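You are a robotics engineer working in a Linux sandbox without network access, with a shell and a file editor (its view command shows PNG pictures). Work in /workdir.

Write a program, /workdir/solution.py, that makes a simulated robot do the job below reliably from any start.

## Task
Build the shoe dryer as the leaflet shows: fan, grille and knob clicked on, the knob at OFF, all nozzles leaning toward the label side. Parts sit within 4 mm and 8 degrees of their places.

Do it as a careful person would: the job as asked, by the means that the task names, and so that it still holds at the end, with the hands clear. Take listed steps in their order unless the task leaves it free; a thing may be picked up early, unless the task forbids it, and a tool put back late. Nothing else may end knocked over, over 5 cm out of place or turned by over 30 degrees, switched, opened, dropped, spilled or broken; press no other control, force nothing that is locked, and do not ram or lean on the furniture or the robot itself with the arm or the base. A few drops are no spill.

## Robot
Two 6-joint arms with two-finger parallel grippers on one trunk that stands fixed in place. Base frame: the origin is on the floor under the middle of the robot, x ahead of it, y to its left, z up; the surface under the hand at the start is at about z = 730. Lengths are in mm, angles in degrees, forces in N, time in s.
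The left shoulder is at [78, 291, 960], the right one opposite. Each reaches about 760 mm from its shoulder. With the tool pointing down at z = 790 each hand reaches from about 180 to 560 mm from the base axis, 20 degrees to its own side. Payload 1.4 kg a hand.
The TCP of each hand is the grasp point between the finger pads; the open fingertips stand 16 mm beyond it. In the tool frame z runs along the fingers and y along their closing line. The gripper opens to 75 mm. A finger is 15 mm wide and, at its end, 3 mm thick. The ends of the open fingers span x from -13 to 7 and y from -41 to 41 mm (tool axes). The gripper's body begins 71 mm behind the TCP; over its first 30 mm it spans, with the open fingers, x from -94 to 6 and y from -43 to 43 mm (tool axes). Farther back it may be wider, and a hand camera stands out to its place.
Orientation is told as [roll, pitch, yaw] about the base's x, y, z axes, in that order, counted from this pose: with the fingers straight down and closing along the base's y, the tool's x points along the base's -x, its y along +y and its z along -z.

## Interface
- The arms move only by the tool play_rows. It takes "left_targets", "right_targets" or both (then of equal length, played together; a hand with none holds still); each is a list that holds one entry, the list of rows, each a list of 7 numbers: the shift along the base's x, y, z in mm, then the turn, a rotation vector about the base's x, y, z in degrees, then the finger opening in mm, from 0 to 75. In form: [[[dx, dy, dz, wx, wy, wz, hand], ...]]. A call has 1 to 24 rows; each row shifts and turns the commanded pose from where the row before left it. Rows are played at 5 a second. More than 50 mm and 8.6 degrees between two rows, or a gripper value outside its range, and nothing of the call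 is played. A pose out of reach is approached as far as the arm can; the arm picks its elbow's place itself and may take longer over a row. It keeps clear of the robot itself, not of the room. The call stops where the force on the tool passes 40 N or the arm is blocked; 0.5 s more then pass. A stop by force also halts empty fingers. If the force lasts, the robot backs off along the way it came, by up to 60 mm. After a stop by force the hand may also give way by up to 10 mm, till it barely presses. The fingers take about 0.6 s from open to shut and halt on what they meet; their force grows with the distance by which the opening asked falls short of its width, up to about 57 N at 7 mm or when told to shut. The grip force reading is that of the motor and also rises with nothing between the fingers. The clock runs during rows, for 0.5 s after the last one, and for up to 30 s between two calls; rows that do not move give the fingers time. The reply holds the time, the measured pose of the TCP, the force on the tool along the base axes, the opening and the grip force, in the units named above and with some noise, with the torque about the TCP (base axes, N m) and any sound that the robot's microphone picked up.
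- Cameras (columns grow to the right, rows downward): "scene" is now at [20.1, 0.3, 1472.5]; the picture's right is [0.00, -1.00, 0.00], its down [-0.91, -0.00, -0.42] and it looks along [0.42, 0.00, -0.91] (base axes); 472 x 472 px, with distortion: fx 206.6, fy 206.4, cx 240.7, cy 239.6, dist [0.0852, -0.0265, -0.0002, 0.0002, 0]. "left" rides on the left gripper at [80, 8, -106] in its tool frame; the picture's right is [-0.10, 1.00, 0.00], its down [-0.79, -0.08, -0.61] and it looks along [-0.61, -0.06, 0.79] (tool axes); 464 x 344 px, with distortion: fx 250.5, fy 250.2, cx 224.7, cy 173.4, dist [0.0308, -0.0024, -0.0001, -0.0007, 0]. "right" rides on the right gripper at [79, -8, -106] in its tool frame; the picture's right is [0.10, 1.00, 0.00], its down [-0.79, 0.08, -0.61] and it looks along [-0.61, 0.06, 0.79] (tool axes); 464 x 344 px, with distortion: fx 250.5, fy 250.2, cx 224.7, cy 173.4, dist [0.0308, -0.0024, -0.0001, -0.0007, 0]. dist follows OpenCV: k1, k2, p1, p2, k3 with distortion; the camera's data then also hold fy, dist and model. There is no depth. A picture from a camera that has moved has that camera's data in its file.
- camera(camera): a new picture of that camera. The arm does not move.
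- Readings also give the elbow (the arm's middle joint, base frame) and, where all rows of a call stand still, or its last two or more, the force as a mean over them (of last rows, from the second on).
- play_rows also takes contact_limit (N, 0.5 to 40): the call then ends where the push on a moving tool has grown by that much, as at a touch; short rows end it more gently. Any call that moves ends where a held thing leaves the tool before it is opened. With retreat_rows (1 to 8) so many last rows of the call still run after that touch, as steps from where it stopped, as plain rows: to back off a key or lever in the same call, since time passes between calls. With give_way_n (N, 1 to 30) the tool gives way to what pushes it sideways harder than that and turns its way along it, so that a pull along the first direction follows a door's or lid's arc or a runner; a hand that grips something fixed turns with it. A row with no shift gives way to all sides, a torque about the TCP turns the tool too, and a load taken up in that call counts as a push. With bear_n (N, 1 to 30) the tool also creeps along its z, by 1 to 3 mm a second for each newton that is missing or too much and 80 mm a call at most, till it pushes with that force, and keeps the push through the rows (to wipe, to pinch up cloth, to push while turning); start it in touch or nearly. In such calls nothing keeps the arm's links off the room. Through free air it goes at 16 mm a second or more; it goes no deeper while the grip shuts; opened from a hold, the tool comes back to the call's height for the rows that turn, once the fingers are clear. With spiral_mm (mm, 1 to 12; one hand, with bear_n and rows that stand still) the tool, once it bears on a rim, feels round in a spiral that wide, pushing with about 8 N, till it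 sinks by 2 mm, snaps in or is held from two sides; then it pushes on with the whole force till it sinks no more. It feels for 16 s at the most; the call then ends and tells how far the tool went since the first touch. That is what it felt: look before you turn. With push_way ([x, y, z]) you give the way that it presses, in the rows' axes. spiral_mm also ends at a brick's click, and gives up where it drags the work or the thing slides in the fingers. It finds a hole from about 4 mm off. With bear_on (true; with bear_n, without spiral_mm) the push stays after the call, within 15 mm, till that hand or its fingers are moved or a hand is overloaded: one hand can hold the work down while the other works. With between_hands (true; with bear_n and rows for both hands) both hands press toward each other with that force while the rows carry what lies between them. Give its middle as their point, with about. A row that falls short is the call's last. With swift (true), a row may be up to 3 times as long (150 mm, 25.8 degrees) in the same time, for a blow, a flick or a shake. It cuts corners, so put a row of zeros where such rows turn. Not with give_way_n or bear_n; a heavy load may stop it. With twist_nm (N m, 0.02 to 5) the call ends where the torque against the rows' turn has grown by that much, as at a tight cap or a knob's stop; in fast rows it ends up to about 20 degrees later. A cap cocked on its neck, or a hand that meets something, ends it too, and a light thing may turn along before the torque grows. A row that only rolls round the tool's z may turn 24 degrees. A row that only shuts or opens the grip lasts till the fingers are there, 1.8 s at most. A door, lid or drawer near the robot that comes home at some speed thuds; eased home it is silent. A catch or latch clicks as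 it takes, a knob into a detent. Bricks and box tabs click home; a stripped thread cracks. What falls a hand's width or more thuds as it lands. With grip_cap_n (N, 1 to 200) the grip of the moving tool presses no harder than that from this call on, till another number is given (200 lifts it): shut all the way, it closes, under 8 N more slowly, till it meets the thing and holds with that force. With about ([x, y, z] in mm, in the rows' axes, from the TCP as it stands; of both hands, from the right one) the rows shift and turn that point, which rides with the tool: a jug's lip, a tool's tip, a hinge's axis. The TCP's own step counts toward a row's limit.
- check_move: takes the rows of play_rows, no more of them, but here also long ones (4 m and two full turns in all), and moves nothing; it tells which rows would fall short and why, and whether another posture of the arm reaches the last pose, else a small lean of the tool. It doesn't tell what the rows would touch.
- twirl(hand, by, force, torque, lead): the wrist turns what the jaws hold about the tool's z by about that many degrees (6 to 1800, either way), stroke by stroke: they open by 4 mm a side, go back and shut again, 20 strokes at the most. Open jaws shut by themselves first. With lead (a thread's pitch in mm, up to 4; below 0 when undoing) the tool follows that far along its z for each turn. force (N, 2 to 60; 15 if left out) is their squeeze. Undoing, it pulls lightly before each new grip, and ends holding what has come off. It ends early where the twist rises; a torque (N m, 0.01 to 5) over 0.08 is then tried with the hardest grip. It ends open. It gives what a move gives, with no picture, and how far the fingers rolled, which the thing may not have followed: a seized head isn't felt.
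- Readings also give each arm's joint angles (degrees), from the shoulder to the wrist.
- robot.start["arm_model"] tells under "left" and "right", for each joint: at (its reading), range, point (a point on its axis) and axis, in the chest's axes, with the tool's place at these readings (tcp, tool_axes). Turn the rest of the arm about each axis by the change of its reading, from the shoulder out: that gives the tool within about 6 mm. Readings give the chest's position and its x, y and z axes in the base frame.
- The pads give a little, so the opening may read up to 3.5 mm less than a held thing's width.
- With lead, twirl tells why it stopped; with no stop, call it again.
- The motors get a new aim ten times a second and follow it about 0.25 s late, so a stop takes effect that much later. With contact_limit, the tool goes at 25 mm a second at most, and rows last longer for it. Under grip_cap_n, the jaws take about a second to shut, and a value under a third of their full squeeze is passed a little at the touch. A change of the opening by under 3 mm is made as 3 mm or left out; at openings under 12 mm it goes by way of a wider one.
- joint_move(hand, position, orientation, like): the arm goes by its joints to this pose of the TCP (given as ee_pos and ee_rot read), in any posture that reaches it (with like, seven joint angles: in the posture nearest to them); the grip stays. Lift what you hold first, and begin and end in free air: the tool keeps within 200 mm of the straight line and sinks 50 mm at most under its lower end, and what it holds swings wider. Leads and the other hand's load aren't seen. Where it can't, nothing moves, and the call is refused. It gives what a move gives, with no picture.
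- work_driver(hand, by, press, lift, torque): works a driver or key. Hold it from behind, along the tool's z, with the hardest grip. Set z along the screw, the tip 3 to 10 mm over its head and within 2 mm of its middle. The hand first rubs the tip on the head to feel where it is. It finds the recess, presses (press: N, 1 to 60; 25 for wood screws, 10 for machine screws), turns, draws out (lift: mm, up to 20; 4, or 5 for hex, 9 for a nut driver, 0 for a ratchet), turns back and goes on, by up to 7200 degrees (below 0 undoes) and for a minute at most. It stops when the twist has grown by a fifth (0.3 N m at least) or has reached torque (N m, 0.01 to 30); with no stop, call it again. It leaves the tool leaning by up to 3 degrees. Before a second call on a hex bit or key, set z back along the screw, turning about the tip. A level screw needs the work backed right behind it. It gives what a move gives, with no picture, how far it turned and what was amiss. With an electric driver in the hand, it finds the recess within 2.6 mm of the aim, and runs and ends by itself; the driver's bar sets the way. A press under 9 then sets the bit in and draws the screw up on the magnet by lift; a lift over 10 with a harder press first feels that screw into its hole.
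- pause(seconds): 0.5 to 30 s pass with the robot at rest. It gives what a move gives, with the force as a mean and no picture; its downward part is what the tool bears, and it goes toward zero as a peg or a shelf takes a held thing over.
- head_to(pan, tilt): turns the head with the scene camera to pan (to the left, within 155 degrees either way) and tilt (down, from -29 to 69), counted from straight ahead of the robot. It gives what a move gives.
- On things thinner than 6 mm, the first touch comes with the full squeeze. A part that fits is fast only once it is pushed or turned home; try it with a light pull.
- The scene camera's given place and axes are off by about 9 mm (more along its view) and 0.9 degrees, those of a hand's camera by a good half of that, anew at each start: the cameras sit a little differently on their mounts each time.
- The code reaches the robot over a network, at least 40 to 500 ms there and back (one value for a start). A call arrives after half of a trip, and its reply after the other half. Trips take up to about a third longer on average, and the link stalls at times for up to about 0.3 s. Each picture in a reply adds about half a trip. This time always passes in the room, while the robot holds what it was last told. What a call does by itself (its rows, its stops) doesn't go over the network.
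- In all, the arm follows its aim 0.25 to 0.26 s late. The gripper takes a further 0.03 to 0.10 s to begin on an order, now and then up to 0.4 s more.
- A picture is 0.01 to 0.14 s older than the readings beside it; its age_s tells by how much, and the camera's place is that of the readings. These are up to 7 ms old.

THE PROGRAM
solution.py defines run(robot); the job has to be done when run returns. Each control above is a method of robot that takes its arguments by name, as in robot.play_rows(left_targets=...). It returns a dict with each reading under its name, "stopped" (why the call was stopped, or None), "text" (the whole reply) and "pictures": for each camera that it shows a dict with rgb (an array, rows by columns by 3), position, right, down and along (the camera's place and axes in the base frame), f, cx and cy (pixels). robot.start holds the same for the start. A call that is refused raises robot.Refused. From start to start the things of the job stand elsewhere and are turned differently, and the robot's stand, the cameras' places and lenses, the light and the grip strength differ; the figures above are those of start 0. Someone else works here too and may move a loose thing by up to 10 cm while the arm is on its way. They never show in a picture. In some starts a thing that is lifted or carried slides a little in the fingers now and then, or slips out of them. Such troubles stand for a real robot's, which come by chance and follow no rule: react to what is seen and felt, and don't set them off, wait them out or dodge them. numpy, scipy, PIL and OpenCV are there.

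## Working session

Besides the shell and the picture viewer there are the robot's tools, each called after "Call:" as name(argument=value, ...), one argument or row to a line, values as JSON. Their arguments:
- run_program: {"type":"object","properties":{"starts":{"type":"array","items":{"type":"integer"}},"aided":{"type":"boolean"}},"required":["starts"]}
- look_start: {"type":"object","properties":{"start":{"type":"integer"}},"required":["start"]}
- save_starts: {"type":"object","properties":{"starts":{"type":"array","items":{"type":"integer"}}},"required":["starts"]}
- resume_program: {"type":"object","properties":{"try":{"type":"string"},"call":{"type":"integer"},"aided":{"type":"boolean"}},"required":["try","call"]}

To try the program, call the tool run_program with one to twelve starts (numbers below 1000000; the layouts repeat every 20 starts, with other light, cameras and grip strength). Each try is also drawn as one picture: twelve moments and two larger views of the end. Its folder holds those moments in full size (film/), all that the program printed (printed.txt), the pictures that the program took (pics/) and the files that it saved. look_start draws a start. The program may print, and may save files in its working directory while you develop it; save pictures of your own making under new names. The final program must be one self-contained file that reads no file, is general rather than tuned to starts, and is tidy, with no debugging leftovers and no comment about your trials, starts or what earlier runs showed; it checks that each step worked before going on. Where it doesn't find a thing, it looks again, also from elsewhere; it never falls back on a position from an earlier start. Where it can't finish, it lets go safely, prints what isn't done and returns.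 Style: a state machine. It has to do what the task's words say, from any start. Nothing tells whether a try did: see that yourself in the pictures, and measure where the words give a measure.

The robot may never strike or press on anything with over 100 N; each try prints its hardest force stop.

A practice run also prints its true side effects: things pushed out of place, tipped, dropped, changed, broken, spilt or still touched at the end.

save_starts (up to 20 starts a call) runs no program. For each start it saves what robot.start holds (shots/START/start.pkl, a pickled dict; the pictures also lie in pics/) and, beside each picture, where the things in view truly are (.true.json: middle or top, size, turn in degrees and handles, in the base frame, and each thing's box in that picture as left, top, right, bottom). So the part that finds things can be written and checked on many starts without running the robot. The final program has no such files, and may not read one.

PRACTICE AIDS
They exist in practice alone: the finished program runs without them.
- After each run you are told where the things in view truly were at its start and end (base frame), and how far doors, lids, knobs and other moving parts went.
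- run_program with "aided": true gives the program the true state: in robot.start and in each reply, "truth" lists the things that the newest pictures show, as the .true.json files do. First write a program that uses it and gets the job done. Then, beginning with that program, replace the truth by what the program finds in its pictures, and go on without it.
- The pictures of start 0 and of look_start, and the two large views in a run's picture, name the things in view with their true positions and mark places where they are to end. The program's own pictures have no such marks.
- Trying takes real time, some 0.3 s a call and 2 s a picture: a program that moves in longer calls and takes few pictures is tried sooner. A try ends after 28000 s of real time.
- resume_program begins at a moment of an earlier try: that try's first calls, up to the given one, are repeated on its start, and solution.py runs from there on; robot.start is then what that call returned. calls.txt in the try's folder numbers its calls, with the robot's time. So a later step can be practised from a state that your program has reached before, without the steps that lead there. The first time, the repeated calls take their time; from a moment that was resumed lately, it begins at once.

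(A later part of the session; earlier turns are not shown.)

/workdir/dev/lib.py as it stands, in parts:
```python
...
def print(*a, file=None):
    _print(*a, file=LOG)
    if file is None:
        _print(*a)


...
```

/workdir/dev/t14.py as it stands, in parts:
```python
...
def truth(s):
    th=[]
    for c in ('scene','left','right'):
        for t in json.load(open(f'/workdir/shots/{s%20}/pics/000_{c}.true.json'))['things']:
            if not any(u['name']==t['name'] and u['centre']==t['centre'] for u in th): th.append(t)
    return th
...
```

```bash
cd /workdir; cat src/f_parts.py src/b_mesh.py
```

```text
# ---------------------------------------------------------------- the parts
# A part's frame lies in the middle of its underside, with z up as when it is fitted.

PICK_GAP = 18.0
NARROW_GAP = 10.0
RELEASE_GAP = 6.0
FULL_SQUEEZE = 200.0
SPINS = pose(rz(np.arange(0, 360, 15)))


class Grips(collections.namedtuple("Grips", "tools widths gaps squeezes costs")):
    """Tool poses in a part's frame, each with the part's width, how much wider the fingers open, their force and a cost."""

    def only(self, which):
        return Grips(*(column[which] for column in self))

    def joined(self, *others):
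        return Grips(*map(np.concatenate, zip(self, *others)))


def grip_family(centre, pad, width, headings, leans, cost=0.0):
    """Grips that put a point between the pads on a centre, as rows for Grips.

    At heading 0 the fingers close along the part's y; the lean turns the tool about that line.
    """
    return [(pose(rz(turn) @ ry(-lean) @ TOOL_DOWN, centre) @ pose(p=-np.array(pad)), width, PICK_GAP, FULL_SQUEEZE,
             cost + (lean / 60) ** 2) for turn in headings for lean in leans]


def thinned(points, gap):
    """Indices of a subset of the points that leaves none farther than gap from it."""
    chosen, apart = [0], norm(points - points[0])
    while apart.max() > gap:
        chosen.append(apart.argmax())
        apart = np.minimum(apart, norm(points - points[chosen[-1]]))
    return np.array(chosen)


class Kind:
    """A sort of part: its looks, its solid shape, the poses that look alike, and how to grip it.

    Waists are oval sections, as y, z, the two half axes and the tilt, that can be gripped from any side.
    """

    def __init__(self, name, mesh, stacks, twins, waists, grips, squeeze=FULL_SQUEEZE, marked=False):
        self.name, self.colour, self.meshes, self.squeeze, self.waists = name, mesh.colour, [mesh], squeeze, np.array(waists)
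        self.twins = self.alike = twins
        self.hulls = [Hull(np.vstack(rings)) for rings in stacks]
        self.verts = np.vstack([hull.verts for hull in self.hulls])
        self.centre, self.radius, self.height = mesh.centre, mesh.radius, self.verts[:, 2].max()
        cells = box(*(np.arange(low - 9, high + 10, 2) for low, high in zip(self.verts.min(0), self.verts.max(0))))
        depth = self.distance(cells)
        self.mass_centre = cells[depth < 0].mean(0)
        skin, halo = cells[(depth < -1) & (depth > -3)], cells[(depth > 5) & (depth < 8)]
        self.skin, self.halo = skin[thinned(skin, self.radius / 6)], halo[thinned(halo, 2 + self.radius / 5)]
        self.corners = self.verts[thinned(self.verts, 2.5)]
        self.rests = self._rests()
        if marked:
            grips, self.twins = [(twin @ tool, *rest) for twin in twins for tool, *rest in grips], twins[:1]
        self.grips = self.usable(Grips(*map(np.array, zip(*grips))))

    def distance(self, points):
        return np.min([hull.distance(points) for hull in self.hulls], 0)

    def usable(self, grips):
        """The grips in which the part is clear of the open gripper, and touches only the pads of the closed one."""
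        for share, margin in ((1, 1.5), (0, -2.5)):
            spheres = gripper_spheres(grips.widths + share * grips.gaps)
            gaps = [(self.distance(move(T, s[:, :3])) - s[:, 3]).min() for T, s in zip(grips.tools, spheres)]
            grips = grips.only(np.array(gaps) > margin)
        return grips._replace(squeezes=np.minimum(grips.squeezes, self.squeeze))

    def grips_at(self, T):
        """The usual grips; for a lying part also those across its waists with level fingers."""
        if abs(T[2, 2]) > 0.85 or len(self.twins) >= len(SPINS):
            return self.grips
        turn = heading(T[2, :2])
        turns = [turn, turn + 180] if len(self.twins) == 1 else [turn]
        level = [grip for y, z, a, b, tilt in self.waists if tilt < 20
                 for grip in grip_family((0, y, z), (-1, 0, 8), 2 * norm(rz(turn)[:2, 1] * (a, b)), turns, range(-120, 121, 10), 2.0)]
        return self.grips.joined(self.usable(Grips(*map(np.array, zip(*level)))))

    def spare_grips(self, count=90000):
        """Grips across the waists from all ways, with the fingers barely open, down to a hold by their very tips.

        An oval gripped askew wants to turn, and one that bulges beyond the fingertips wants to pop out.
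        """
        rng = np.random.default_rng(0)
        y, z, a, b, tilt = rng.choice(self.waists, count).T
        ways, depths = unit(rng.normal(size=(count, 3))), rng.uniform(7, 16 + b / 4)
        closing = unit(np.cross(ways, UP)) * rng.choice([-1, 1], (count, 1))
        tools = pose(np.stack([np.cross(closing, ways), closing, ways], -1), -ways * depths[:, None])
        half = norm(closing[:, :2] * np.c_[a, b])
        askew = (a * a - b * b) * abs(closing[:, 0] * closing[:, 1]) / half
        wedge = sum(np.maximum(depths + 2.5 + way * askew - 16, 0) for way in (1, -1)) * half ** 3 / (a * b) ** 2
        grips = Grips(rng.choice(self.twins, count) @ pose(rx(tilt), np.c_[0 * y, y, z]) @ tools, 2 * half, np.full(count, NARROW_GAP),
                      np.where(wedge > 0.1, 20, FULL_SQUEEZE), 2.5 + 14 * wedge + 10 * askew / half + tilt / 25)
        return grips.only((wedge < 0.85) & (askew < 0.3 * half))

    def _rests(self):
        """Poses in which the part stays put on level ground at z = 0, with its mass over the origin."""
        faces = ConvexHull(self.verts - self.mass_centre).equations
        downs = [-UP]
        for face in faces[np.argsort(-faces[:, 3])]:
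            lowest = (faces[faces[:, :3] @ face[:3] > 0.94, 3] < face[3] + 0.01).all()
            if lowest and (self.twins[:, :3, :3] @ face[:3] @ np.transpose(downs)).max() < 0.85:
                downs.append(unit(face[:3] * (abs(face[:3]) > 0.09)))
        turns = np.array([turn_onto(down, -UP) for down in downs])
        rests = pose(turns, -turns @ self.mass_centre)
        return shifted(rests, -move(rests, self.verts)[..., 2].min(1)[:, None] * UP)

    def rests_like(self, up):
        """The rests; those of a round part rolled so that a given side of it is up.

        A round part that is far from upright gets one more: tipped so little that it falls flat.
        """
        if len(self.alike) < len(SPINS):
            return self.rests
        tipped = pose(ry(40), (0, 0, -(self.verts @ ry(40)[2]).min()))
        rests = np.array([*self.rests, tipped] if up[2] < 0.6 else self.rests)
        return rests @ pose(rz(heading(rests[:, 2]) - heading(up)))

    def nearest_rest(self, T):
        """The pose near T in which the part would rest on level ground, and the angle to it."""
        downs = (self.rests[:, None] @ inv(self.alike))[..., 2, :3].reshape(-1, 3) @ T[:3, :3].T
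        nearest = downs[downs[:, 2].argmax()]
        R = turn_onto(nearest, UP) @ T[:3, :3]
        return pose(R, move(T, self.centre) - R @ self.centre), angle_between(nearest, UP)

    def same(self, poses, T, shift, turn):
        """Which poses look like T, within a shift and a turn."""
        traces = np.einsum("...ij,nij->...n", poses[..., :3, :3], (T @ self.alike)[:, :3, :3]).max(-1)
        apart = norm(poses[..., :3, :3] @ self.centre + poses[..., :3, 3] - move(T, self.centre))
        return (apart < shift) & (traces > 1 + 2 * np.cos(np.radians(turn)))

    def nearest_twin(self, T, like):
        """Of the poses that count as T, the one turned most like another."""
        twins = T @ self.twins
        return twins[np.einsum("nij,ij->n", twins[:, :3, :3], like[:3, :3]).argmax()]

    def spun_like(self, T, like, always=False):
        """A round part's pose, spun about its axis to be most like another; a marked part only on demand."""
        if len(self.alike if always else self.twins) < len(SPINS):
            return T
        R = T[:3, :3].T @ like[:3, :3]
        return T @ pose(rz(np.degrees(np.arctan2(R[1, 0] - R[0, 1], R[0, 0] + R[1, 1]))))


def with_flips(twins, height):
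    return np.concatenate([twins, twins @ pose(rx(180), height * UP)])


def drum(radius, low, high):
    return [oval(radius, radius, z, count=24) for z in (low, high)]


def tube_kind(name, a, b, height):
    profile = [(2.35, 0), (1.8, 0), (0, 2.3), (0, height - 2.3), (1.8, height), (2.35, height), (2.35, 0)]
    mesh = Mesh("dark", loft([oval(a - inset, b - inset, z) for inset, z in profile]))
    waists = [(0, z, a, b, 0) for z in np.arange(height - 16, 38, -17)]
    grips = [grip for _, z, *_ in waists for turn, width, cost in ((0, 2 * b, 0), (90, 2 * a, 0.2))
             for grip in grip_family((0, 0, z), (-1, 0, 8), width, [turn], range(-90, 91, 10), cost)]
    return Kind(name, mesh, [[oval(a, b, 0), oval(a, b, height)]], with_flips(pose(rz([0, 180])), height), waists, grips)


def nozzle_kind(name, spigot, sections):
    """Sections, from the shoulder to the mouth, are ovals given as y, z, the two half axes and the tilt."""
    rows = CubicSpline(np.arange(len(sections)), sections)(np.linspace(0, len(sections) - 1, 16))
    rings = [oval(spigot[0] - inset, spigot[1] - inset, z, count=28) for inset, z in ((1.85, 0), (0, 3.4), (0, SPIGOT))]
    rings += [oval(a, b, 0, count=28) @ rx(tilt).T + [0, y, z] for y, z, a, b, tilt in rows]
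    grips = [grip for (y, z, a, _, _), cost in zip(rows[[2, 5, 7, 8]], (0, 0.2, 1.2, 3))
             for grip in grip_family((0, y, z), (-1, 0, 8), 2 * a, (90, 270), range(-120, 121, 10), cost)]
    y, z, _, b, _ = rows[2]
    grips += grip_family((0, y, z - 1), (0, 0, 9), 2 * b, (0, 180), range(-110, 111, 10), 1.0)
    stacks = [rings[0:3], rings[3:9], rings[8:13], rings[12:]]
    waists = np.c_[rows[:, :4], heading(np.gradient(rows[:, :2], axis=0)) - 90][2:11:2]
    return Kind(name, Mesh("orange", solid(rings)), stacks, np.eye(4)[None], waists, grips)


SPIGOT = 14.0
LEANS = range(-60, 71, 10)
FAN = Kind("fan", Mesh("dark", turned([(0, 0), (18.8, 0), (18.8, 2), (18, 2.1), (18, 15), (5.9, 15), (5.9, 28.9), (0, 28.9)]),
                       vague=(1, 17)),
           [drum(18.8, 0, 15.5), drum(5.9, 15.5, 28.9)], SPINS, [(0, 24, 5.9, 5.9, 0), (0, 8, 18.8, 18.8, 0)],
           grip_family((0, 0, 25), (0.5, 0, 10.5), 11.8, [0], range(-60, 71, 5)))
FILTER = Kind("filter", Mesh("blue", turned([(0, 0), (21.4, 0), (22.4, 2.5), (22.4, 12.5), (21.4, 15), (0, 15)])),
              [drum(22.4, 0, 15)], with_flips(SPINS, 15), [(0, 9, 22.4, 22.4, 0)],
              grip_family((0, 0, 13.5), (0.5, 0, 11), 44.8, [0], LEANS), squeeze=8)
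GRILLE = Kind("grille", Mesh("dark", turned([(0, 17), (26, 17), (26, 0), (28.6, 0), (28.6, 19), (0, 19)])),
              [drum(28.6, 0, 19)], SPINS, [(0, 11, 28.6, 28.6, 0)], grip_family((0, 0, 12), (0, 0, 9), 57, [0], LEANS))
KNOB = Kind("knob", Mesh("dark", turned([(0, 0), (13.3, 0), (13.3, 11), (12.9, 16.9), (0, 16.9)])),
            [drum(13.3, 0, 16.9)], SPINS, [(0, 10, 13.3, 13.3, 0)], grip_family((0, 0, 12), (0.5, 0, 10), 26.6, [0], LEANS), marked=True)
SHORT_TUBE = tube_kind("short tube", 17.0, 13.45, 75)
LONG_TUBE = tube_kind("long tube", 21.9, 16.9, 130)
SMALL_NOZZLE = nozzle_kind("small nozzle", (13.3, 9.85), [
    (0, SPIGOT, 17.0, 13.5, 0), (-0.25, 25.95, 17.08, 13.45, 12.3), (-4.17, 36.35, 16.64, 11.38, 16.1),
    (-13.9, 46.73, 15.97, 9.23, 37.0), (-23.5, 54.2, 14.07, 6.63, 50.8), (-32.06, 59.92, 8.3, 2.79, 55.6)])
LARGE_NOZZLE = nozzle_kind("large nozzle", (18.3, 13.35), [
    (0, SPIGOT, 22.03, 17.03, 0), (-1.27, 30.7, 21.97, 16.27, 12.8), (-8.33, 43.96, 21.38, 13.58, 20.7),
    (-20.64, 56.49, 20.68, 11.18, 43.4), (-34.36, 67.32, 18.53, 8.48, 49.2), (-48.0, 76.91, 10.88, 3.43, 55.1)])
KINDS = (LONG_TUBE, SHORT_TUBE, GRILLE, FAN, KNOB, LARGE_NOZZLE, SMALL_NOZZLE, FILTER)


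class Seat:
    """Where a part belongs, as a pose in the base's frame.

    From its depth over that pose the part is hemmed in. At each of the catches it meets a rim if it
    is off the line; below the height called inside it has found its way in.
    """

    def __init__(self, kind, place, height, depth, catches=None, under=None):
        self.kind, self.T, self.under = kind, pose(p=(*place, height)), under
        self.depth, self.catches = depth, catches or [depth]
        self.inside = max(self.catches[-1] / 2, self.catches[-1] - 5)
        self.clicks = kind in (FAN, KNOB, GRILLE)
        self.part, self.setbacks = None, 0


def leaflet_steps():
    """The seats, grouped into the leaflet's steps."""
    fan = Seat(FAN, WELL, 29.5, WELL_RIM - 29.5, [32.0, 13.5])
    pad = Seat(FILTER, WELL, BASE_TOP, 4.8, under=fan)
    caps = [Seat(KNOB, KNOB_SHAFT, BASE_TOP, 10), Seat(GRILLE, WELL, BASE_TOP, 15.5, [4.8], pad)]
    short, long = ([Seat(kind, place, BASE_TOP - SOCKET_DEPTH, SOCKET_DEPTH) for place in places]
                   for kind, places in ((SHORT_TUBE, SMALL_SOCKETS), (LONG_TUBE, LARGE_SOCKETS)))
    small, large = ([Seat(kind, tube.T[:2, 3], tube.T[2, 3] + tube.kind.height - SPIGOT, SPIGOT, under=tube) for tube in tubes]
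                    for kind, tubes in ((SMALL_NOZZLE, short), (LARGE_NOZZLE, long)))
    return [[fan], [pad], caps, long + short, small, large]


class Part:
    """One part; its pose T is None while it is held or lost. Once fitted, it has a pose in the base's frame."""

    def __init__(self, kind):
        self.kind, self.T, self.fitted, self.last_seen = kind, None, None, None

    @property
    def centre(self):
        return move(self.T, self.kind.centre)

    def lose(self):
        self.last_seen, self.T, self.fitted = self.centre, None, None


class Hold:
    """A part in a hand, with its pose T in the tool's frame."""

    def __init__(self, side, part, T, width, gap):
        self.side, self.part, self.T, self.width, self.gap = side, part, T, width, gap

    def grip(self):
        return Grips(inv(self.T)[None], [self.width], [self.gap], [FULL_SQUEEZE], [0])

    def spheres(self):
        return np.c_[move(self.T, self.part.kind.skin), np.full(len(self.part.kind.skin), 4.0)]
# ---------------------------------------------------------------- meshes


def oval(a, b, z, x=0.0, y=0.0, count=36):
    t = np.arange(count) * 2 * np.pi / count
    return np.c_[x + a * np.cos(t), y + b * np.sin(t), np.full(count, float(z))]


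def rounded(a, b, radius, z, x=0.0, y=0.0, count=7):
    t = np.linspace(0, np.pi / 2, count)
    corners = [np.c_[sx * (a - radius) + radius * np.cos(t + k * np.pi / 2),
                     sy * (b - radius) + radius * np.sin(t + k * np.pi / 2)]
               for k, (sx, sy) in enumerate([(1, 1), (-1, 1), (-1, -1), (1, -1)])]
    return np.c_[np.vstack(corners) + [x, y], np.full(4 * count, float(z))]


def box(xs, ys, zs):
    return np.array(list(itertools.product(xs, ys, zs)), float)


def loft(rings):
    """Triangles between successive rings; they face outward where the rings rise."""
    A, B = np.array(rings[:-1]), np.array(rings[1:])
    A1, B1 = np.roll(A, -1, 1), np.roll(B, -1, 1)
    return np.concatenate([np.stack([A, A1, B1], 2), np.stack([A, B1, B], 2)]).reshape(-1, 3, 3)


def solid(rings):
    first, last = (np.broadcast_to(ring.mean(0), ring.shape) for ring in (rings[0], rings[-1]))
    return loft([first, *rings, last])


def turned(profile):
    return loft([oval(radius, radius, z) for radius, z in profile])


def plate(outer, holes):
    """A level face between a convex outline and convex holes."""
    points = np.vstack([outer, *holes])
    owner = np.concatenate([np.full(len(ring), i) for i, ring in enumerate([outer, *holes])])
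    faces = Delaunay(points[:, :2]).simplices
    low, high = owner[faces].min(1), owner[faces].max(1)
    return points[faces[(low == 0) | (low != high)]]


class Mesh:
    """A triangle surface of one colour, which can tell its visible edges.

    Between the two heights given as vague, it only sketches the real shape.
    """

    def __init__(self, colour, *patches, vague=(0, 0)):
        self.colour, self.vague = colour, vague
        tris = np.concatenate(patches)
        normals = np.cross(tris[:, 1] - tris[:, 0], tris[:, 2] - tris[:, 0])
        self.keep = norm(normals) > 1e-7
        self.tris, self.normals = tris[self.keep], unit(normals[self.keep])
        corners = self.tris.reshape(-1, 3)
        _, self.first, faces = np.unique(np.round(corners, 4) + 0.0, axis=0, return_index=True, return_inverse=True)
        self.verts = corners[self.first]
        faces = faces.reshape(-1, 3)
        edges = np.sort(np.stack([faces, np.roll(faces, -1, 1)], 2).reshape(-1, 2), 1)
        order = np.lexsort(edges.T)
        shared = np.flatnonzero((edges[order][1:] == edges[order][:-1]).all(1))
        self.edges = edges[order][shared]
        self.sides = np.c_[order[shared], order[shared + 1]] // 3
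        self.sharp = dot(*self.normals[self.sides.T]) < 0.5
        self.centre = (self.verts.min(0) + self.verts.max(0)) / 2
        self.radius = norm(self.verts - self.centre).max()

    def hides(self, eye, points, slack=2.0):
        """Which points lie behind the surface as seen from the eye."""
        rays, to_centre = points - eye, self.centre - eye
        length = norm(rays)
        near = np.flatnonzero(norm(np.cross(rays, to_centre)) < self.radius * length)
        hidden = np.zeros(len(points), bool)
        if len(near):
            tris = self.tris[dot(self.normals, eye - self.tris[:, 0]) > 1e-3] - eye
            dual = np.cross(np.roll(tris, -1, 1), np.roll(tris, -2, 1))
            dual = (dual / dot(dual[:, 0], tris[:, 0])[:, None, None]).astype(np.float32)
            a, b, c = (rays[near].astype(np.float32) @ dual[:, k].T for k in range(3))
            limit = (length / (length - slack))[near, None]
            hidden[near] = ((np.minimum(np.minimum(a, b), c) >= 0) & (a + b + c > limit)).any(1)
        return hidden

    def outline(self, eye, step):
        """Points on the visible edges, step radians apart; their normals; which are silhouette."""
        front = (dot(self.normals, eye - self.tris[:, 0]) > 0)[self.sides]
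        rim = front[:, 0] != front[:, 1]
        chosen = np.flatnonzero(rim | (self.sharp & front.all(1)))
        A, B = self.verts[self.edges[chosen].T]
        across = np.cross(unit(A - eye), unit(B - eye))
        ends = np.cumsum(norm(across))
        marks = np.arange(step / 2, ends[-1], step)
        i = np.searchsorted(ends, marks)
        share = ((ends[i] - marks) / norm(across)[i])[:, None]
        points, normals = A[i] * share + B[i] * (1 - share), unit(across[i])
        normals *= np.sign(dot(normals, self.normals[self.sides[chosen[i]]].sum(1)))[:, None]
        seen = ~self.hides(eye, points + 0.25 * normals)
        self.last = self.edges[chosen[i]][seen], share[seen]  # DEV
        return points[seen], normals[seen], rim[chosen[i]][seen]


class Hull:
    """A convex solid for clearance tests."""

    def __init__(self, points):
        hull = ConvexHull(points)
        self.verts = hull.points[hull.vertices]
        ways = unit(box(*[(-1, 0, 1)] * 3)[np.arange(27) != 13])
        for normal in hull.equations[:, :3]:
            if (ways @ normal).max() < 0.985:
                ways = np.vstack([ways, normal])
        self.ways = ways.T.astype(np.float32)
        self.extents = (self.verts @ self.ways).max(0).astype(np.float32)

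    def distance(self, points):
        return (points.astype(np.float32) @ self.ways - self.extents).max(-1)


def beads(start, end, radius, step):
    """A row of spheres, each as x, y, z and radius."""
    start, end = np.array(start, float), np.array(end, float)
    centres = np.linspace(start, end, int(np.ceil(norm(end - start) / step)) + 1)
    return np.c_[centres, np.full(len(centres), float(radius))]


def bead_sheet(first, last, radius, step):
    """Spheres over the strip between two segments."""
    sides = np.array([first, last], float)
    count = int(np.ceil(norm(sides[1] - sides[0]).max() / step)) + 1
    return np.vstack([beads(a, b, radius, step) for a, b in np.linspace(sides[0], sides[1], count)])
```

```bash
cd /workdir; cat runs/041_start22/printed.txt | cut -c1-260 | head -60; echo ------; cat runs/041_start25/printed.txt | cut -c1-220 | tail -90
```

```text
   fan [None, (40.2, [('left', [217.0, 104.0, 755.0], 35), ('left', [259.0, -210.0, 759.0], 47), ('right', [259.0, -210.0, 759.0], 21), ('right', [483.0, -138.0, 752.0], 30)])]
PICK: the fan is not where it was
   fan [None, None]
Not done: a fan is not fitted.
Not done: a filter is not fitted.
Not done: a knob is not fitted.
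Not done: a grille is not fitted.
Not done: a long tube is not fitted.
Not done: a long tube is not fitted.
Not done: a short tube is not fitted.
Not done: a short tube is not fitted.
Not done: a small nozzle is not fitted.
Not done: a small nozzle is not fitted.
Not done: a large nozzle is not fitted.
Not done: a large nozzle is not fitted.
------
   fan [(1.2, [('left', [503.0, 180.0, 740.0], 25), ('left', [504.0, -11.0, 770.0], 25)])]
   try (0, 0) True [-3.1  0.2 -5.6] 17.0
   seated fan [ 0.3  0.2 -1.4] [ 0.  -0.5  0. ]
   filter [(1.8, [('left', [333.0, 224.0, 740.0], 20), ('left', [504.0, -10.0, 800.0], 20)])]
   try (0, 0) True [-0.1  0.3 -0.1] 5.0
   seated filter [-0.8  0.3  0.2] [ 0.1  0.3 -0. ]
   grille [(2.2, [('right', [389.0, -98.0, 740.0], 20), ('right', [504.0, -10.0, 800.0], 20)])]
   try (0, 1.8) True [ 1.6 -0.4 -4.2] 17.0
   seated grille [-0.3  0.4 -0.6] [ 0.9  0.  -0. ]
   knob [(1.6, [('right', [429.0, -187.0, 740.0], 20), ('right', [502.0, -87.0, 800.0], 20)])]
   try (0, 0) True [-0.8 -0.  -4.4] 17.0
   seated knob [-1.   1.2 -1.3] [ 0.2 -0.4 -2.5]
   long tube [(1.4, [('right', [365.0, -390.0, 740.0], 30), ('right', [589.0, -96.0, 784.0], 30)])]
   try (0, 0) True [-3.6 -0.3 -3.9] 11.0
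   seated long tube [-0.2 -1.2  0.1] [-0.1 -0.2 -0.3]
   long tube [(2.1, [('left', [662.0, 207.0, 730.0], 50), ('left', [586.0, 14.0, 784.0], 50)])]
   try (0, 0) True [-3.8  0.  -4.3] 11.0
   seated long tube [-0.8  0.3  0.3] [ 0.1 -0.  -1.1]
   short tube [(0.4, [('right', [577.0, -233.0, 740.0], 20), ('right', [504.0, -151.0, 784.0], 20)])]
   try (0, 0) False [ 9.8  2.1 16.1] 7.0
   try (1.7, 0) False [ 4.6  2.4 16.4] 7.0
   try (-1.7, 0) True [-0.9 -0.1  0.1] 11.0
   seated short tube [-0.1 -1.2  1.7] [ 0.5 -0.1  0.8]
   short tube [(0.4, [('left', [609.0, 288.0, 738.0], 21), ('left', [499.0, 65.0, 784.0], 20)])]
   try (0, 0) True [-1.3  0.4 -2.4] 11.0
   seated short tube [ 0.8 -0.  -0.9] [-0.  -0.4  0. ]
   small nozzle [None, (28.5, [('right', [496.0, -274.0, 751.0], 29), ('right', [374.0, -110.0, 740.0], 47), ('right', [374.0, -110.0, 740.0], 10), ('right', [505.0, -150.0, 845.0], 10)])]
PICK: the fingers did not close on the small nozzle
   small nozzle [None, (30.0, [('right', [495.0, -273.0, 753.0], 31), ('right', [374.0, -110.0, 740.0], 47), ('right', [374.0, -110.0, 740.0], 10), ('right', [506.0, -151.0, 845.0], 10)])]
PUT_DOWN: the part has shifted too far in the fingers
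  stopped right 1266.2 stopped in row 3 (right hand): the held thing left the tool; the comma
PUT_DOWN: the part met something
RECOVER: the small nozzle has slipped out
   small nozzle [(8.5, [('left', [491.0, 243.0, 741.0], 0), ('left', [370.0, 50.0, 740.0], 0), ('right', [370.0, 50.0, 740.0], 40), ('right', [500.0, 65.0, 845.0], 40)])]
   small nozzle [(1.0, [('right', [372.0, 49.0, 741.0], 40), ('right', [500.0, 65.0, 845.0], 40)])]
   try (0, 0) True [-3.7  0.5 -4. ] 11.0
   seated small nozzle [-0.1 -1.3  0. ] [-0.4  0.2 -0.4]
   small nozzle [(7.9, [('right', [424.0, -183.0, 748.0], 46), ('right', [378.0, -198.0, 740.0], 20), ('right', [378.0, -198.0, 740.0], 10), ('right', [505.0, -151.0, 845.0], 10)])]
   small nozzle [(0.4, [('right', [382.0, -201.0, 741.0], 10), ('right', [506.0, -150.0, 845.0], 10)])]
   small nozzle [(0.2, [('right', [376.0, -112.0, 741.0], 10), ('right', [506.0, -150.0, 845.0], 10)])]
Not done: a small nozzle is not fitted.
Not done: a large nozzle is not fitted.
Not done: a large nozzle is not fitted.
```

```bash
cd /workdir; cat runs/041_start22/log.txt | cut -c1-220 | head -70; ls runs/041_start22 | head -40; grep -n -E "^[0-9]+ [A-Z_]+ " runs/041_start25/log.txt | tail -42 | cut -c1-120
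```

```text
0 CALIBRATE 0.0
66 FIND 117.0
  targets [[555, 340, 742], [450, 335, 752], [285, -50, 752], [225, 105, 752], [570, -185, 742], [390, 45, 812], [640, -190, 742], [465, 45, 812], [335, -385, 742], [415, -175, 752], [300, 325, 752], [460, -245, 752], [4
    long tube [0.95] [ 329. -442.  748.]
    long tube [0.78] [566. 343. 795.]
    short tube [0.88] [ 602. -187.  744.]
    short tube [0.82] [451. 339. 778.]
    grille [0.85] [242.  23. 750.]
    fan [0.49, 0.22, 0.5, 0.21] [479.  44. 813.]
    knob [0.26, 0.92] [283. -55. 748.]
    line 1.6 -120.1 0.0
    large nozzle [0.89] [ 481. -250.  780.]
    large nozzle [0.93] [421. 434. 780.]
    small nozzle [0.85] [ 408. -184.  772.]
    small nozzle [0.85] [302. 315. 771.]
    filter [0.89] [ 268. -124.  748.]
139 FIND 266.9
  targets [[200, 100, 742], [240, -135, 752], [293, -148, 750], [463, -148, 750], [604, 471, 750], [602, -329, 750], [294, 292, 750], [604, 291, 750]]
    fan [0.53, 0.18, 0.19] [216. 106. 741.]
224 CHOOSE 475.8
   fan [None, (40.2, [('left', [217.0, 104.0, 755.0], 35), ('left', [259.0, -210.0, 759.0], 47), ('right', [259.0, -210.0, 759.0], 21), ('right', [483.0, -138.0, 752.0], 30)])]
225 PICK 475.8
    refit fan False 35 0.39 [ 1.6  3.   0.1 -0.4  0.   0.1] 0.03
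    shot 000 fan
PICK: the fan is not where it was
229 RECOVER 508.3
229 FIND 508.3
  targets [[216, 106, 741], [225, 105, 752], [240, -135, 752]]
    fan [0.5, 0.15] [216. 105. 742.]
259 FIND 581.5
  targets [[225, 105, 752], [240, -135, 752], [602, -329, 750], [604, 291, 750], [603, -149, 750], [295, 472, 750], [462, -328, 750], [465, 472, 750]]
    fan [0.6, 0.19, 0.62] [213. 106. 747.]
326 CHOOSE 725.7
   fan [None, None]
327 LET_GO 725.7
327 WITHDRAW 725.7
Not done: a fan is not fitted.
Not done: a filter is not fitted.
Not done: a knob is not fitted.
Not done: a grille is not fitted.
Not done: a long tube is not fitted.
Not done: a long tube is not fitted.
Not done: a short tube is not fitted.
Not done: a short tube is not fitted.
Not done: a small nozzle is not fitted.
Not done: a small nozzle is not fitted.
Not done: a large nozzle is not fitted.
Not done: a large nozzle is not fitted.
calls.txt
dbg_000.jpg
film
film.png
find139.pkl
find224.pkl
find259.pkl
find326.pkl
log.txt
pics
printed.txt
solution.py
state139.pkl
state224.pkl
state229.pkl
state259.pkl
state326.pkl
state66.pkl
672:722 PICK 1032.8
694:743 CARRY 1056.9
696:743 INSERT 1056.9
762:797 CHECK 1119.4
766:798 CHOOSE 1119.4
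768:801 PICK 1125.0
789:821 RECOVER 1160.6
790:821 FIND 1160.6
793:838 CHOOSE 1190.2
795:839 PICK 1190.2
815:858 CARRY 1231.6
817:858 PUT_DOWN 1231.6
820:861 RECOVER 1238.6
822:862 CARRY 1238.6
824:862 PUT_DOWN 1238.6
835:872 RECOVER 1266.2
837:873 RECOVER 1268.0
838:873 FIND 1268.0
841:890 CHOOSE 1301.9
843:891 PICK 1301.9
863:910 CARRY 1329.0
865:910 PUT_DOWN 1329.0
894:940 CHOOSE 1368.7
896:943 PICK 1374.8
918:964 CARRY 1399.7
920:964 INSERT 1399.7
959:997 CHECK 1443.0
963:998 CHOOSE 1443.0
965:1001 PICK 1449.9
984:1019 CARRY 1472.7
986:1019 PUT_DOWN 1472.7
1014:1048 CHOOSE 1510.4
1016:1051 PICK 1515.1
1035:1069 CARRY 1534.7
1037:1069 PUT_DOWN 1534.7
1063:1096 CHOOSE 1568.0
1065:1099 PICK 1573.6
1083:1116 CARRY 1592.9
1085:1116 PUT_DOWN 1592.9
1117:1149 CHOOSE 1632.4
1118:1152 LET_GO 1637.7
1119:1152 WITHDRAW 1637.7
```

```bash
cd /workdir; cat src/z_dev.py; cat dev/t48.py; cat dev/dbg.py; cat dev/t22.py
```

```text
# DEV{
SHOTS = []


def show(picture, items, label):
    sc = 2
    im = (255 * (picture.raw[..., ::-1] / 255.) ** .7).astype(np.uint8)
    im = cv2.resize(im, None, fx=sc, fy=sc, interpolation=cv2.INTER_CUBIC)
    for meshes, T in items:
        M = Match(picture, meshes, T, 2, [(m, U) for ms, U in items if ms is not meshes for m in ms[:1]], spacing=4)
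        uv = (picture.pixel(move(T, M.points)) + .5) * sc - .5
        for u, o in zip(uv, (abs(M.miss(T)) < 1) & (M.weight > .15)):
            cv2.circle(im, (int(round(u[0])), int(round(u[1]))), 1, (0, 255, 0) if o else (0, 0, 255), -1)
    if picture.camera != 'scene':
        im = cv2.rotate(im, cv2.ROTATE_180)
    label = '%03d %s' % (len(SHOTS), label)
    cv2.putText(im, label, (4, 24), 0, .9, (0, 255, 255), 2)
    print('    shot', label, file=LOG)
    if ROBOT: cv2.imwrite('dbg_%03d.jpg' % len(SHOTS), im)
    SHOTS.append(label)


import copyreg, pickle, re, os, time
np.set_printoptions(precision=2, suppress=True, linewidth=200)


def kind_named(name):
    return next(k for k in globals().values() if isinstance(k, Kind) and k.name == name)


copyreg.pickle(Kind, lambda k: (kind_named, (k.name,)))


class Counted:
    def __init__(self, robot, calls=0):
        self.robot, self.calls, self.start, self.Refused = robot, calls, robot.start, robot.Refused

    def __getattr__(self, name):
        if name.startswith('__') or name == 'robot':

        def call(**kw):
            self.calls += 1
            self.last = getattr(self.robot, name)(**kw)
            return self.last
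        return call

    def __reduce__(self):
        return the_robot, (self.calls,)


ROBOT = []


def the_robot(calls):
    if ROBOT:
        ROBOT[0].calls = calls
        return ROBOT[0]


class Log:
    def write(self, text):
        if ROBOT:
            with open('log.txt', 'a') as f:
                f.write(text)


LOG = Log()
_print = print


def print(*a, file=None):
    _print(*a, file=LOG)
    if file is None:
        _print(*a)


def strip(pictures):
    out = [copy.copy(p) for p in pictures]
    for p in out:
        p.image = p.tones = p.bright = None
    return out


def revive(pictures, white):
    for p in pictures:
        p.image = cv2.GaussianBlur(p.raw.astype(np.float32), (0, 0), .7)
        p.shade(white[p.camera])
    return pictures


def save(obj, name):
    import sys
    module = sys.modules.setdefault(__name__, type(sys)(__name__))
    module.__dict__.update({k: v for k, v in globals().items() if not k.startswith('__')})
    pickle.dump(obj, open(name, 'wb'))


def note(job):
    robot = ROBOT[0]
    print(robot.calls, job.state.name, max(a.reply['time_s'] for a in job.arms.values()), file=LOG)
    if job.state.name in ('FIND', 'CHOOSE', 'INSERT', 'PUT_DOWN', 'INSPECT'):
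        twin = copy.copy(job)
        twin.refused, twin.pictures = None, strip(job.pictures)
        for a in job.arms.values():
            a.reply = {k: v for k, v in a.reply.items() if k != 'pictures'}
        save(twin, 'state%d.pkl' % robot.calls)


def dump(job, pictures):
    save((job.world, job.eyes.white, strip(pictures)), 'find%d.pkl' % ROBOT[0].calls)


class Unpickler(pickle.Unpickler):
    def find_class(self, module, name):
        return globals()[name] if name in globals() and not module.startswith(('numpy', 'scipy', 'builtins')) else super().find_class(module, name)


def load(name):
    return Unpickler(open(name, 'rb')).load()


def resumed(robot):
    ROBOT[:] = [robot]
    name, *more = open('/workdir/dev/resume.txt').read().split() or ['']
    script = open('/workdir/dev/experiment.txt').read().strip()
    if script and robot.start['time_s'] == 0:
        job = Job(robot)
        while job.state is not State.CHOOSE:
            note(job)
            job.state = getattr(job, job.state.name.lower())()
        exec(open('/workdir/dev/' + script).read(), dict(globals(), job=job))
        return True
    if name and robot.start['time_s'] > 0:
        job = load('/workdir/runs/' + name)
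        job.refused = robot.Refused
        revive(job.pictures, job.eyes.white)
        if more:
            exec(open('/workdir/dev/' + more[0]).read(), dict(globals(), job=job))
        else:
            job.run()
        return True
# DEV}
from t36 import *
import lib,collections
def why(w,p,goal,depth):
    r=Route(w,p,goal,depth,None,(),True)
    print('  ',p.kind.name,p.centre.round(),'up',p.T[2,:3].round(2),'z',p.T[:3,2].round(2),'goal',goal[:3,3].round(),len(r.grips))
    if r.leg: print('   ok',round(r.leg.cost,1),r.chain);return
    sp=p.kind.spare_grips()
    for place,name in ((0,'src'),(1,'goal')):
        P=r.places[place];print('    ',name,'spare',len(r._spare_grips(P).tools),'finite',np.isfinite(r.costs[place]).sum(),'tested',(np.isfinite(r.costs[place])&r.tested[place]).sum())
        for side in SIDE:
            T=P@sp.tools;ok=np.flatnonzero((w.rig.reach(side,T)[1]>3)&(T[:,2,2]<.1))[:1500]
            if not len(ok): continue
            g=p.kind.usable(sp.only(ok));T=P@g.tools
            if not len(T): print('       ',side,len(ok),'none usable');continue
            gaps=np.array([w.clearance(side,t,g.widths+10,r.solids) for t in (T,T@BACK_OFF)]);m=np.minimum(gaps[0],gaps[1]-5.5)
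            print('       ',side,len(ok),'usable',len(T),'free',(m>.5).sum())
            for i in np.argsort(-m)[:2]:
                tools=np.array([T[i],T[i]@BACK_OFF]);op=g.widths[i]+10
                own=[(round(float(w.clearance(side,tools,op,[s]).min()),1),s[0] if isinstance(s[0],str) else s[0].kind.name) for s in r.solids];fl=round(float(w.clearance(side,tools,op,[]).min()),1)
                print('          ',round(m[i],1),T[i,:3,2].round(2),T[i,:3,1].round(2),gaps[:,i].round(1),'lift room',w.rig.reach(side,shifted(T[i],(25+depth*place)*UP))[1].round(),'floor',fl,[o for o in sorted(set(own)) if o[0]<min(fl,6)][:2])
if __name__=='__main__':
  for a in sys.argv[1:]:
    if '/' in a:
        job=lib.load('/workdir/runs/'+a);w=job.world;B=job.rig.place('base');seat=next(s for s in job.seats if s.part is None)
        for p in w.parts:
            if p.kind is seat.kind and p.fitted is None: why(w,p,B@seat.T,seat.depth) if p.T is not None else print('lost')
        continue
    a,kind=a.split(':');w=fake(int(a));B=w.rig.place('base');print('layout',a)
    for step in leaflet_steps():
        for seat in step:
            c=[p for p in w.parts if p.kind is seat.kind and p.fitted is None]
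            if not c: continue
            p=min(c,key=lambda p:abs(p.centre[1]-(B@seat.T)[1,3]))
            if kind in p.kind.name: why(w,p,B@seat.T,seat.depth)
            p.T=B@seat.T;p.fitted=seat.T
import sys,cv2,glob
from mont import mont
d=glob.glob('/workdir/runs/'+sys.argv[1]+'*')[0];sel=sys.argv[2];cols=int(sys.argv[3]);sc=float(sys.argv[4])
f=sorted(glob.glob(d+'/dbg_*.jpg'));f=eval('f['+sel+']') if ':' in sel else [f[int(i)] for i in sel.split(',')]
mont([cv2.resize(cv2.imread(x),None,fx=sc,fy=sc,interpolation=cv2.INTER_AREA) for x in f],cols)
from t14 import *
import time,os
KN={'black fan rotor':FAN,'blue air filter':FILTER,'grey fan grille':GRILLE,'black timer knob':KNOB,'short air tube':SHORT_TUBE,'long air tube':LONG_TUBE,'small orange nozzle':SMALL_NOZZLE,'large orange nozzle':LARGE_NOZZLE}
def fake(s):
    rig=Rig(pickle.load(open(f'/workdir/shots/{s%20}/start.pkl','rb')));w=World(rig);w.unknown_below=0;th=truth(s)
    for t in [t for t in truth(s%20+0) if 'board' in t['name']]+th:
        for n in ('base','board'):
            if n in t['name']: rig.put(n,[*t['centre'][:2],t['yaw']])
    rig.put('leaflet',[rig.place('board')[0,3]+260,rig.place('board')[1,3],0])
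    for t in th:
        if t['name'] in KN:
            k=KN[t['name']];p=Part(k);r=min(k.rests,key=lambda r:abs(angle_between(r[:3,2],UP)-t['tilt']));T=pose(rz(t['yaw']))@r
            T=shifted(T,t['centre']-move(T,k.centre));v=move(T,k.verts);T[2,3]+=(w.ground(v)-v[:,2]).max();p.T=T;p.tilt=t['tilt'];w.parts.append(p)
    return w
if __name__=='__main__':
  for s in map(int,sys.argv[1:]):
    w=fake(s);B=w.rig.place('base');print('layout',s)
    for step in leaflet_steps():
        for seat in step:
            c=[p for p in w.parts if p.kind is seat.kind and p.fitted is None]
            if not c: continue
            p=min(c,key=lambda p:abs(p.centre[1]-(B@seat.T)[1,3]));t=time.time();leg=next_leg(w,p,B@seat.T,seat.depth,None,())
            if leg is None or leg.cost>float(os.environ.get('C',7)) or len(CHAINS)>1: print('  ',seat.kind.name,p.tilt,CHAINS,round(time.time()-t,1))
            p.T=B@seat.T;p.fitted=seat.T
```

```bash
cd /workdir; python3 - <<'E'
import json,glob,cv2,numpy as np
for f in glob.glob('shots/2/*')+glob.glob('shots/2/pics/*'): print(f)
E
cd dev; python3 - <<'E'
from t14 import *
for t in truth(2): print({k:(np.round(v) if k in('centre','size') else v) for k,v in t.items() if k in('name','centre','yaw','tilt')})
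E
cd ..; python3 - <<'E'
import cv2,glob,numpy as np
a=cv2.imread('runs/041_start22/dbg_000.jpg');f=sorted(glob.glob('runs/041_start22/pics/*scene*.png'));b=cv2.imread(f[1]);b=cv2.resize(b,None,fx=688/472,fy=688/472)
cv2.imwrite('v/a.png',np.hstack([a,b]))
E
```

```text
shots/2/start.pkl
shots/2/pics
shots/2/pics/000_scene.png
shots/2/pics/000_left.json
shots/2/pics/000_left.png
shots/2/pics/000_scene.json
shots/2/pics/000_scene.true.json
shots/2/pics/000_right.true.json
shots/2/pics/000_right.png
shots/2/pics/000_left.true.json
shots/2/pics/000_right.json
{'name': 'white dryer base', 'centre': array([449.,  84., 775.]), 'yaw': 73.0, 'tilt': 0}
{'name': 'blue air filter', 'centre': array([ 265., -126.,  747.]), 'yaw': 61.0, 'tilt': 0}
{'name': 'short air tube', 'centre': array([447., 337., 777.]), 'yaw': -154.0, 'tilt': 0}
{'name': 'small orange nozzle', 'centre': array([299., 313., 771.]), 'yaw': -18.0, 'tilt': 0}
{'name': 'short air tube', 'centre': array([ 599., -188.,  743.]), 'yaw': -99.0, 'tilt': 90}
{'name': 'small orange nozzle', 'centre': array([ 405., -185.,  771.]), 'yaw': -16.0, 'tilt': 0}
{'name': 'long air tube', 'centre': array([562., 342., 795.]), 'yaw': -153.0, 'tilt': 0}
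{'name': 'large orange nozzle', 'centre': array([417., 432., 780.]), 'yaw': -105.0, 'tilt': 0}
{'name': 'long air tube', 'centre': array([ 327., -444.,  747.]), 'yaw': -2.0, 'tilt': 90}
{'name': 'large orange nozzle', 'centre': array([ 479., -251.,  780.]), 'yaw': 72.0, 'tilt': 0}
{'name': 'black fan rotor', 'centre': array([211., 104., 752.]), 'yaw': -7.0, 'tilt': 29}
{'name': 'grey fan grille', 'centre': array([239.,  21., 749.]), 'yaw': 105.0, 'tilt': 0}
{'name': 'black timer knob', 'centre': array([280., -57., 748.]), 'yaw': -140.0, 'tilt': 0}
{'name': 'brown work board', 'centre': array([380.,  70., 744.]), 'yaw': -90.0, 'tilt': 0}
```

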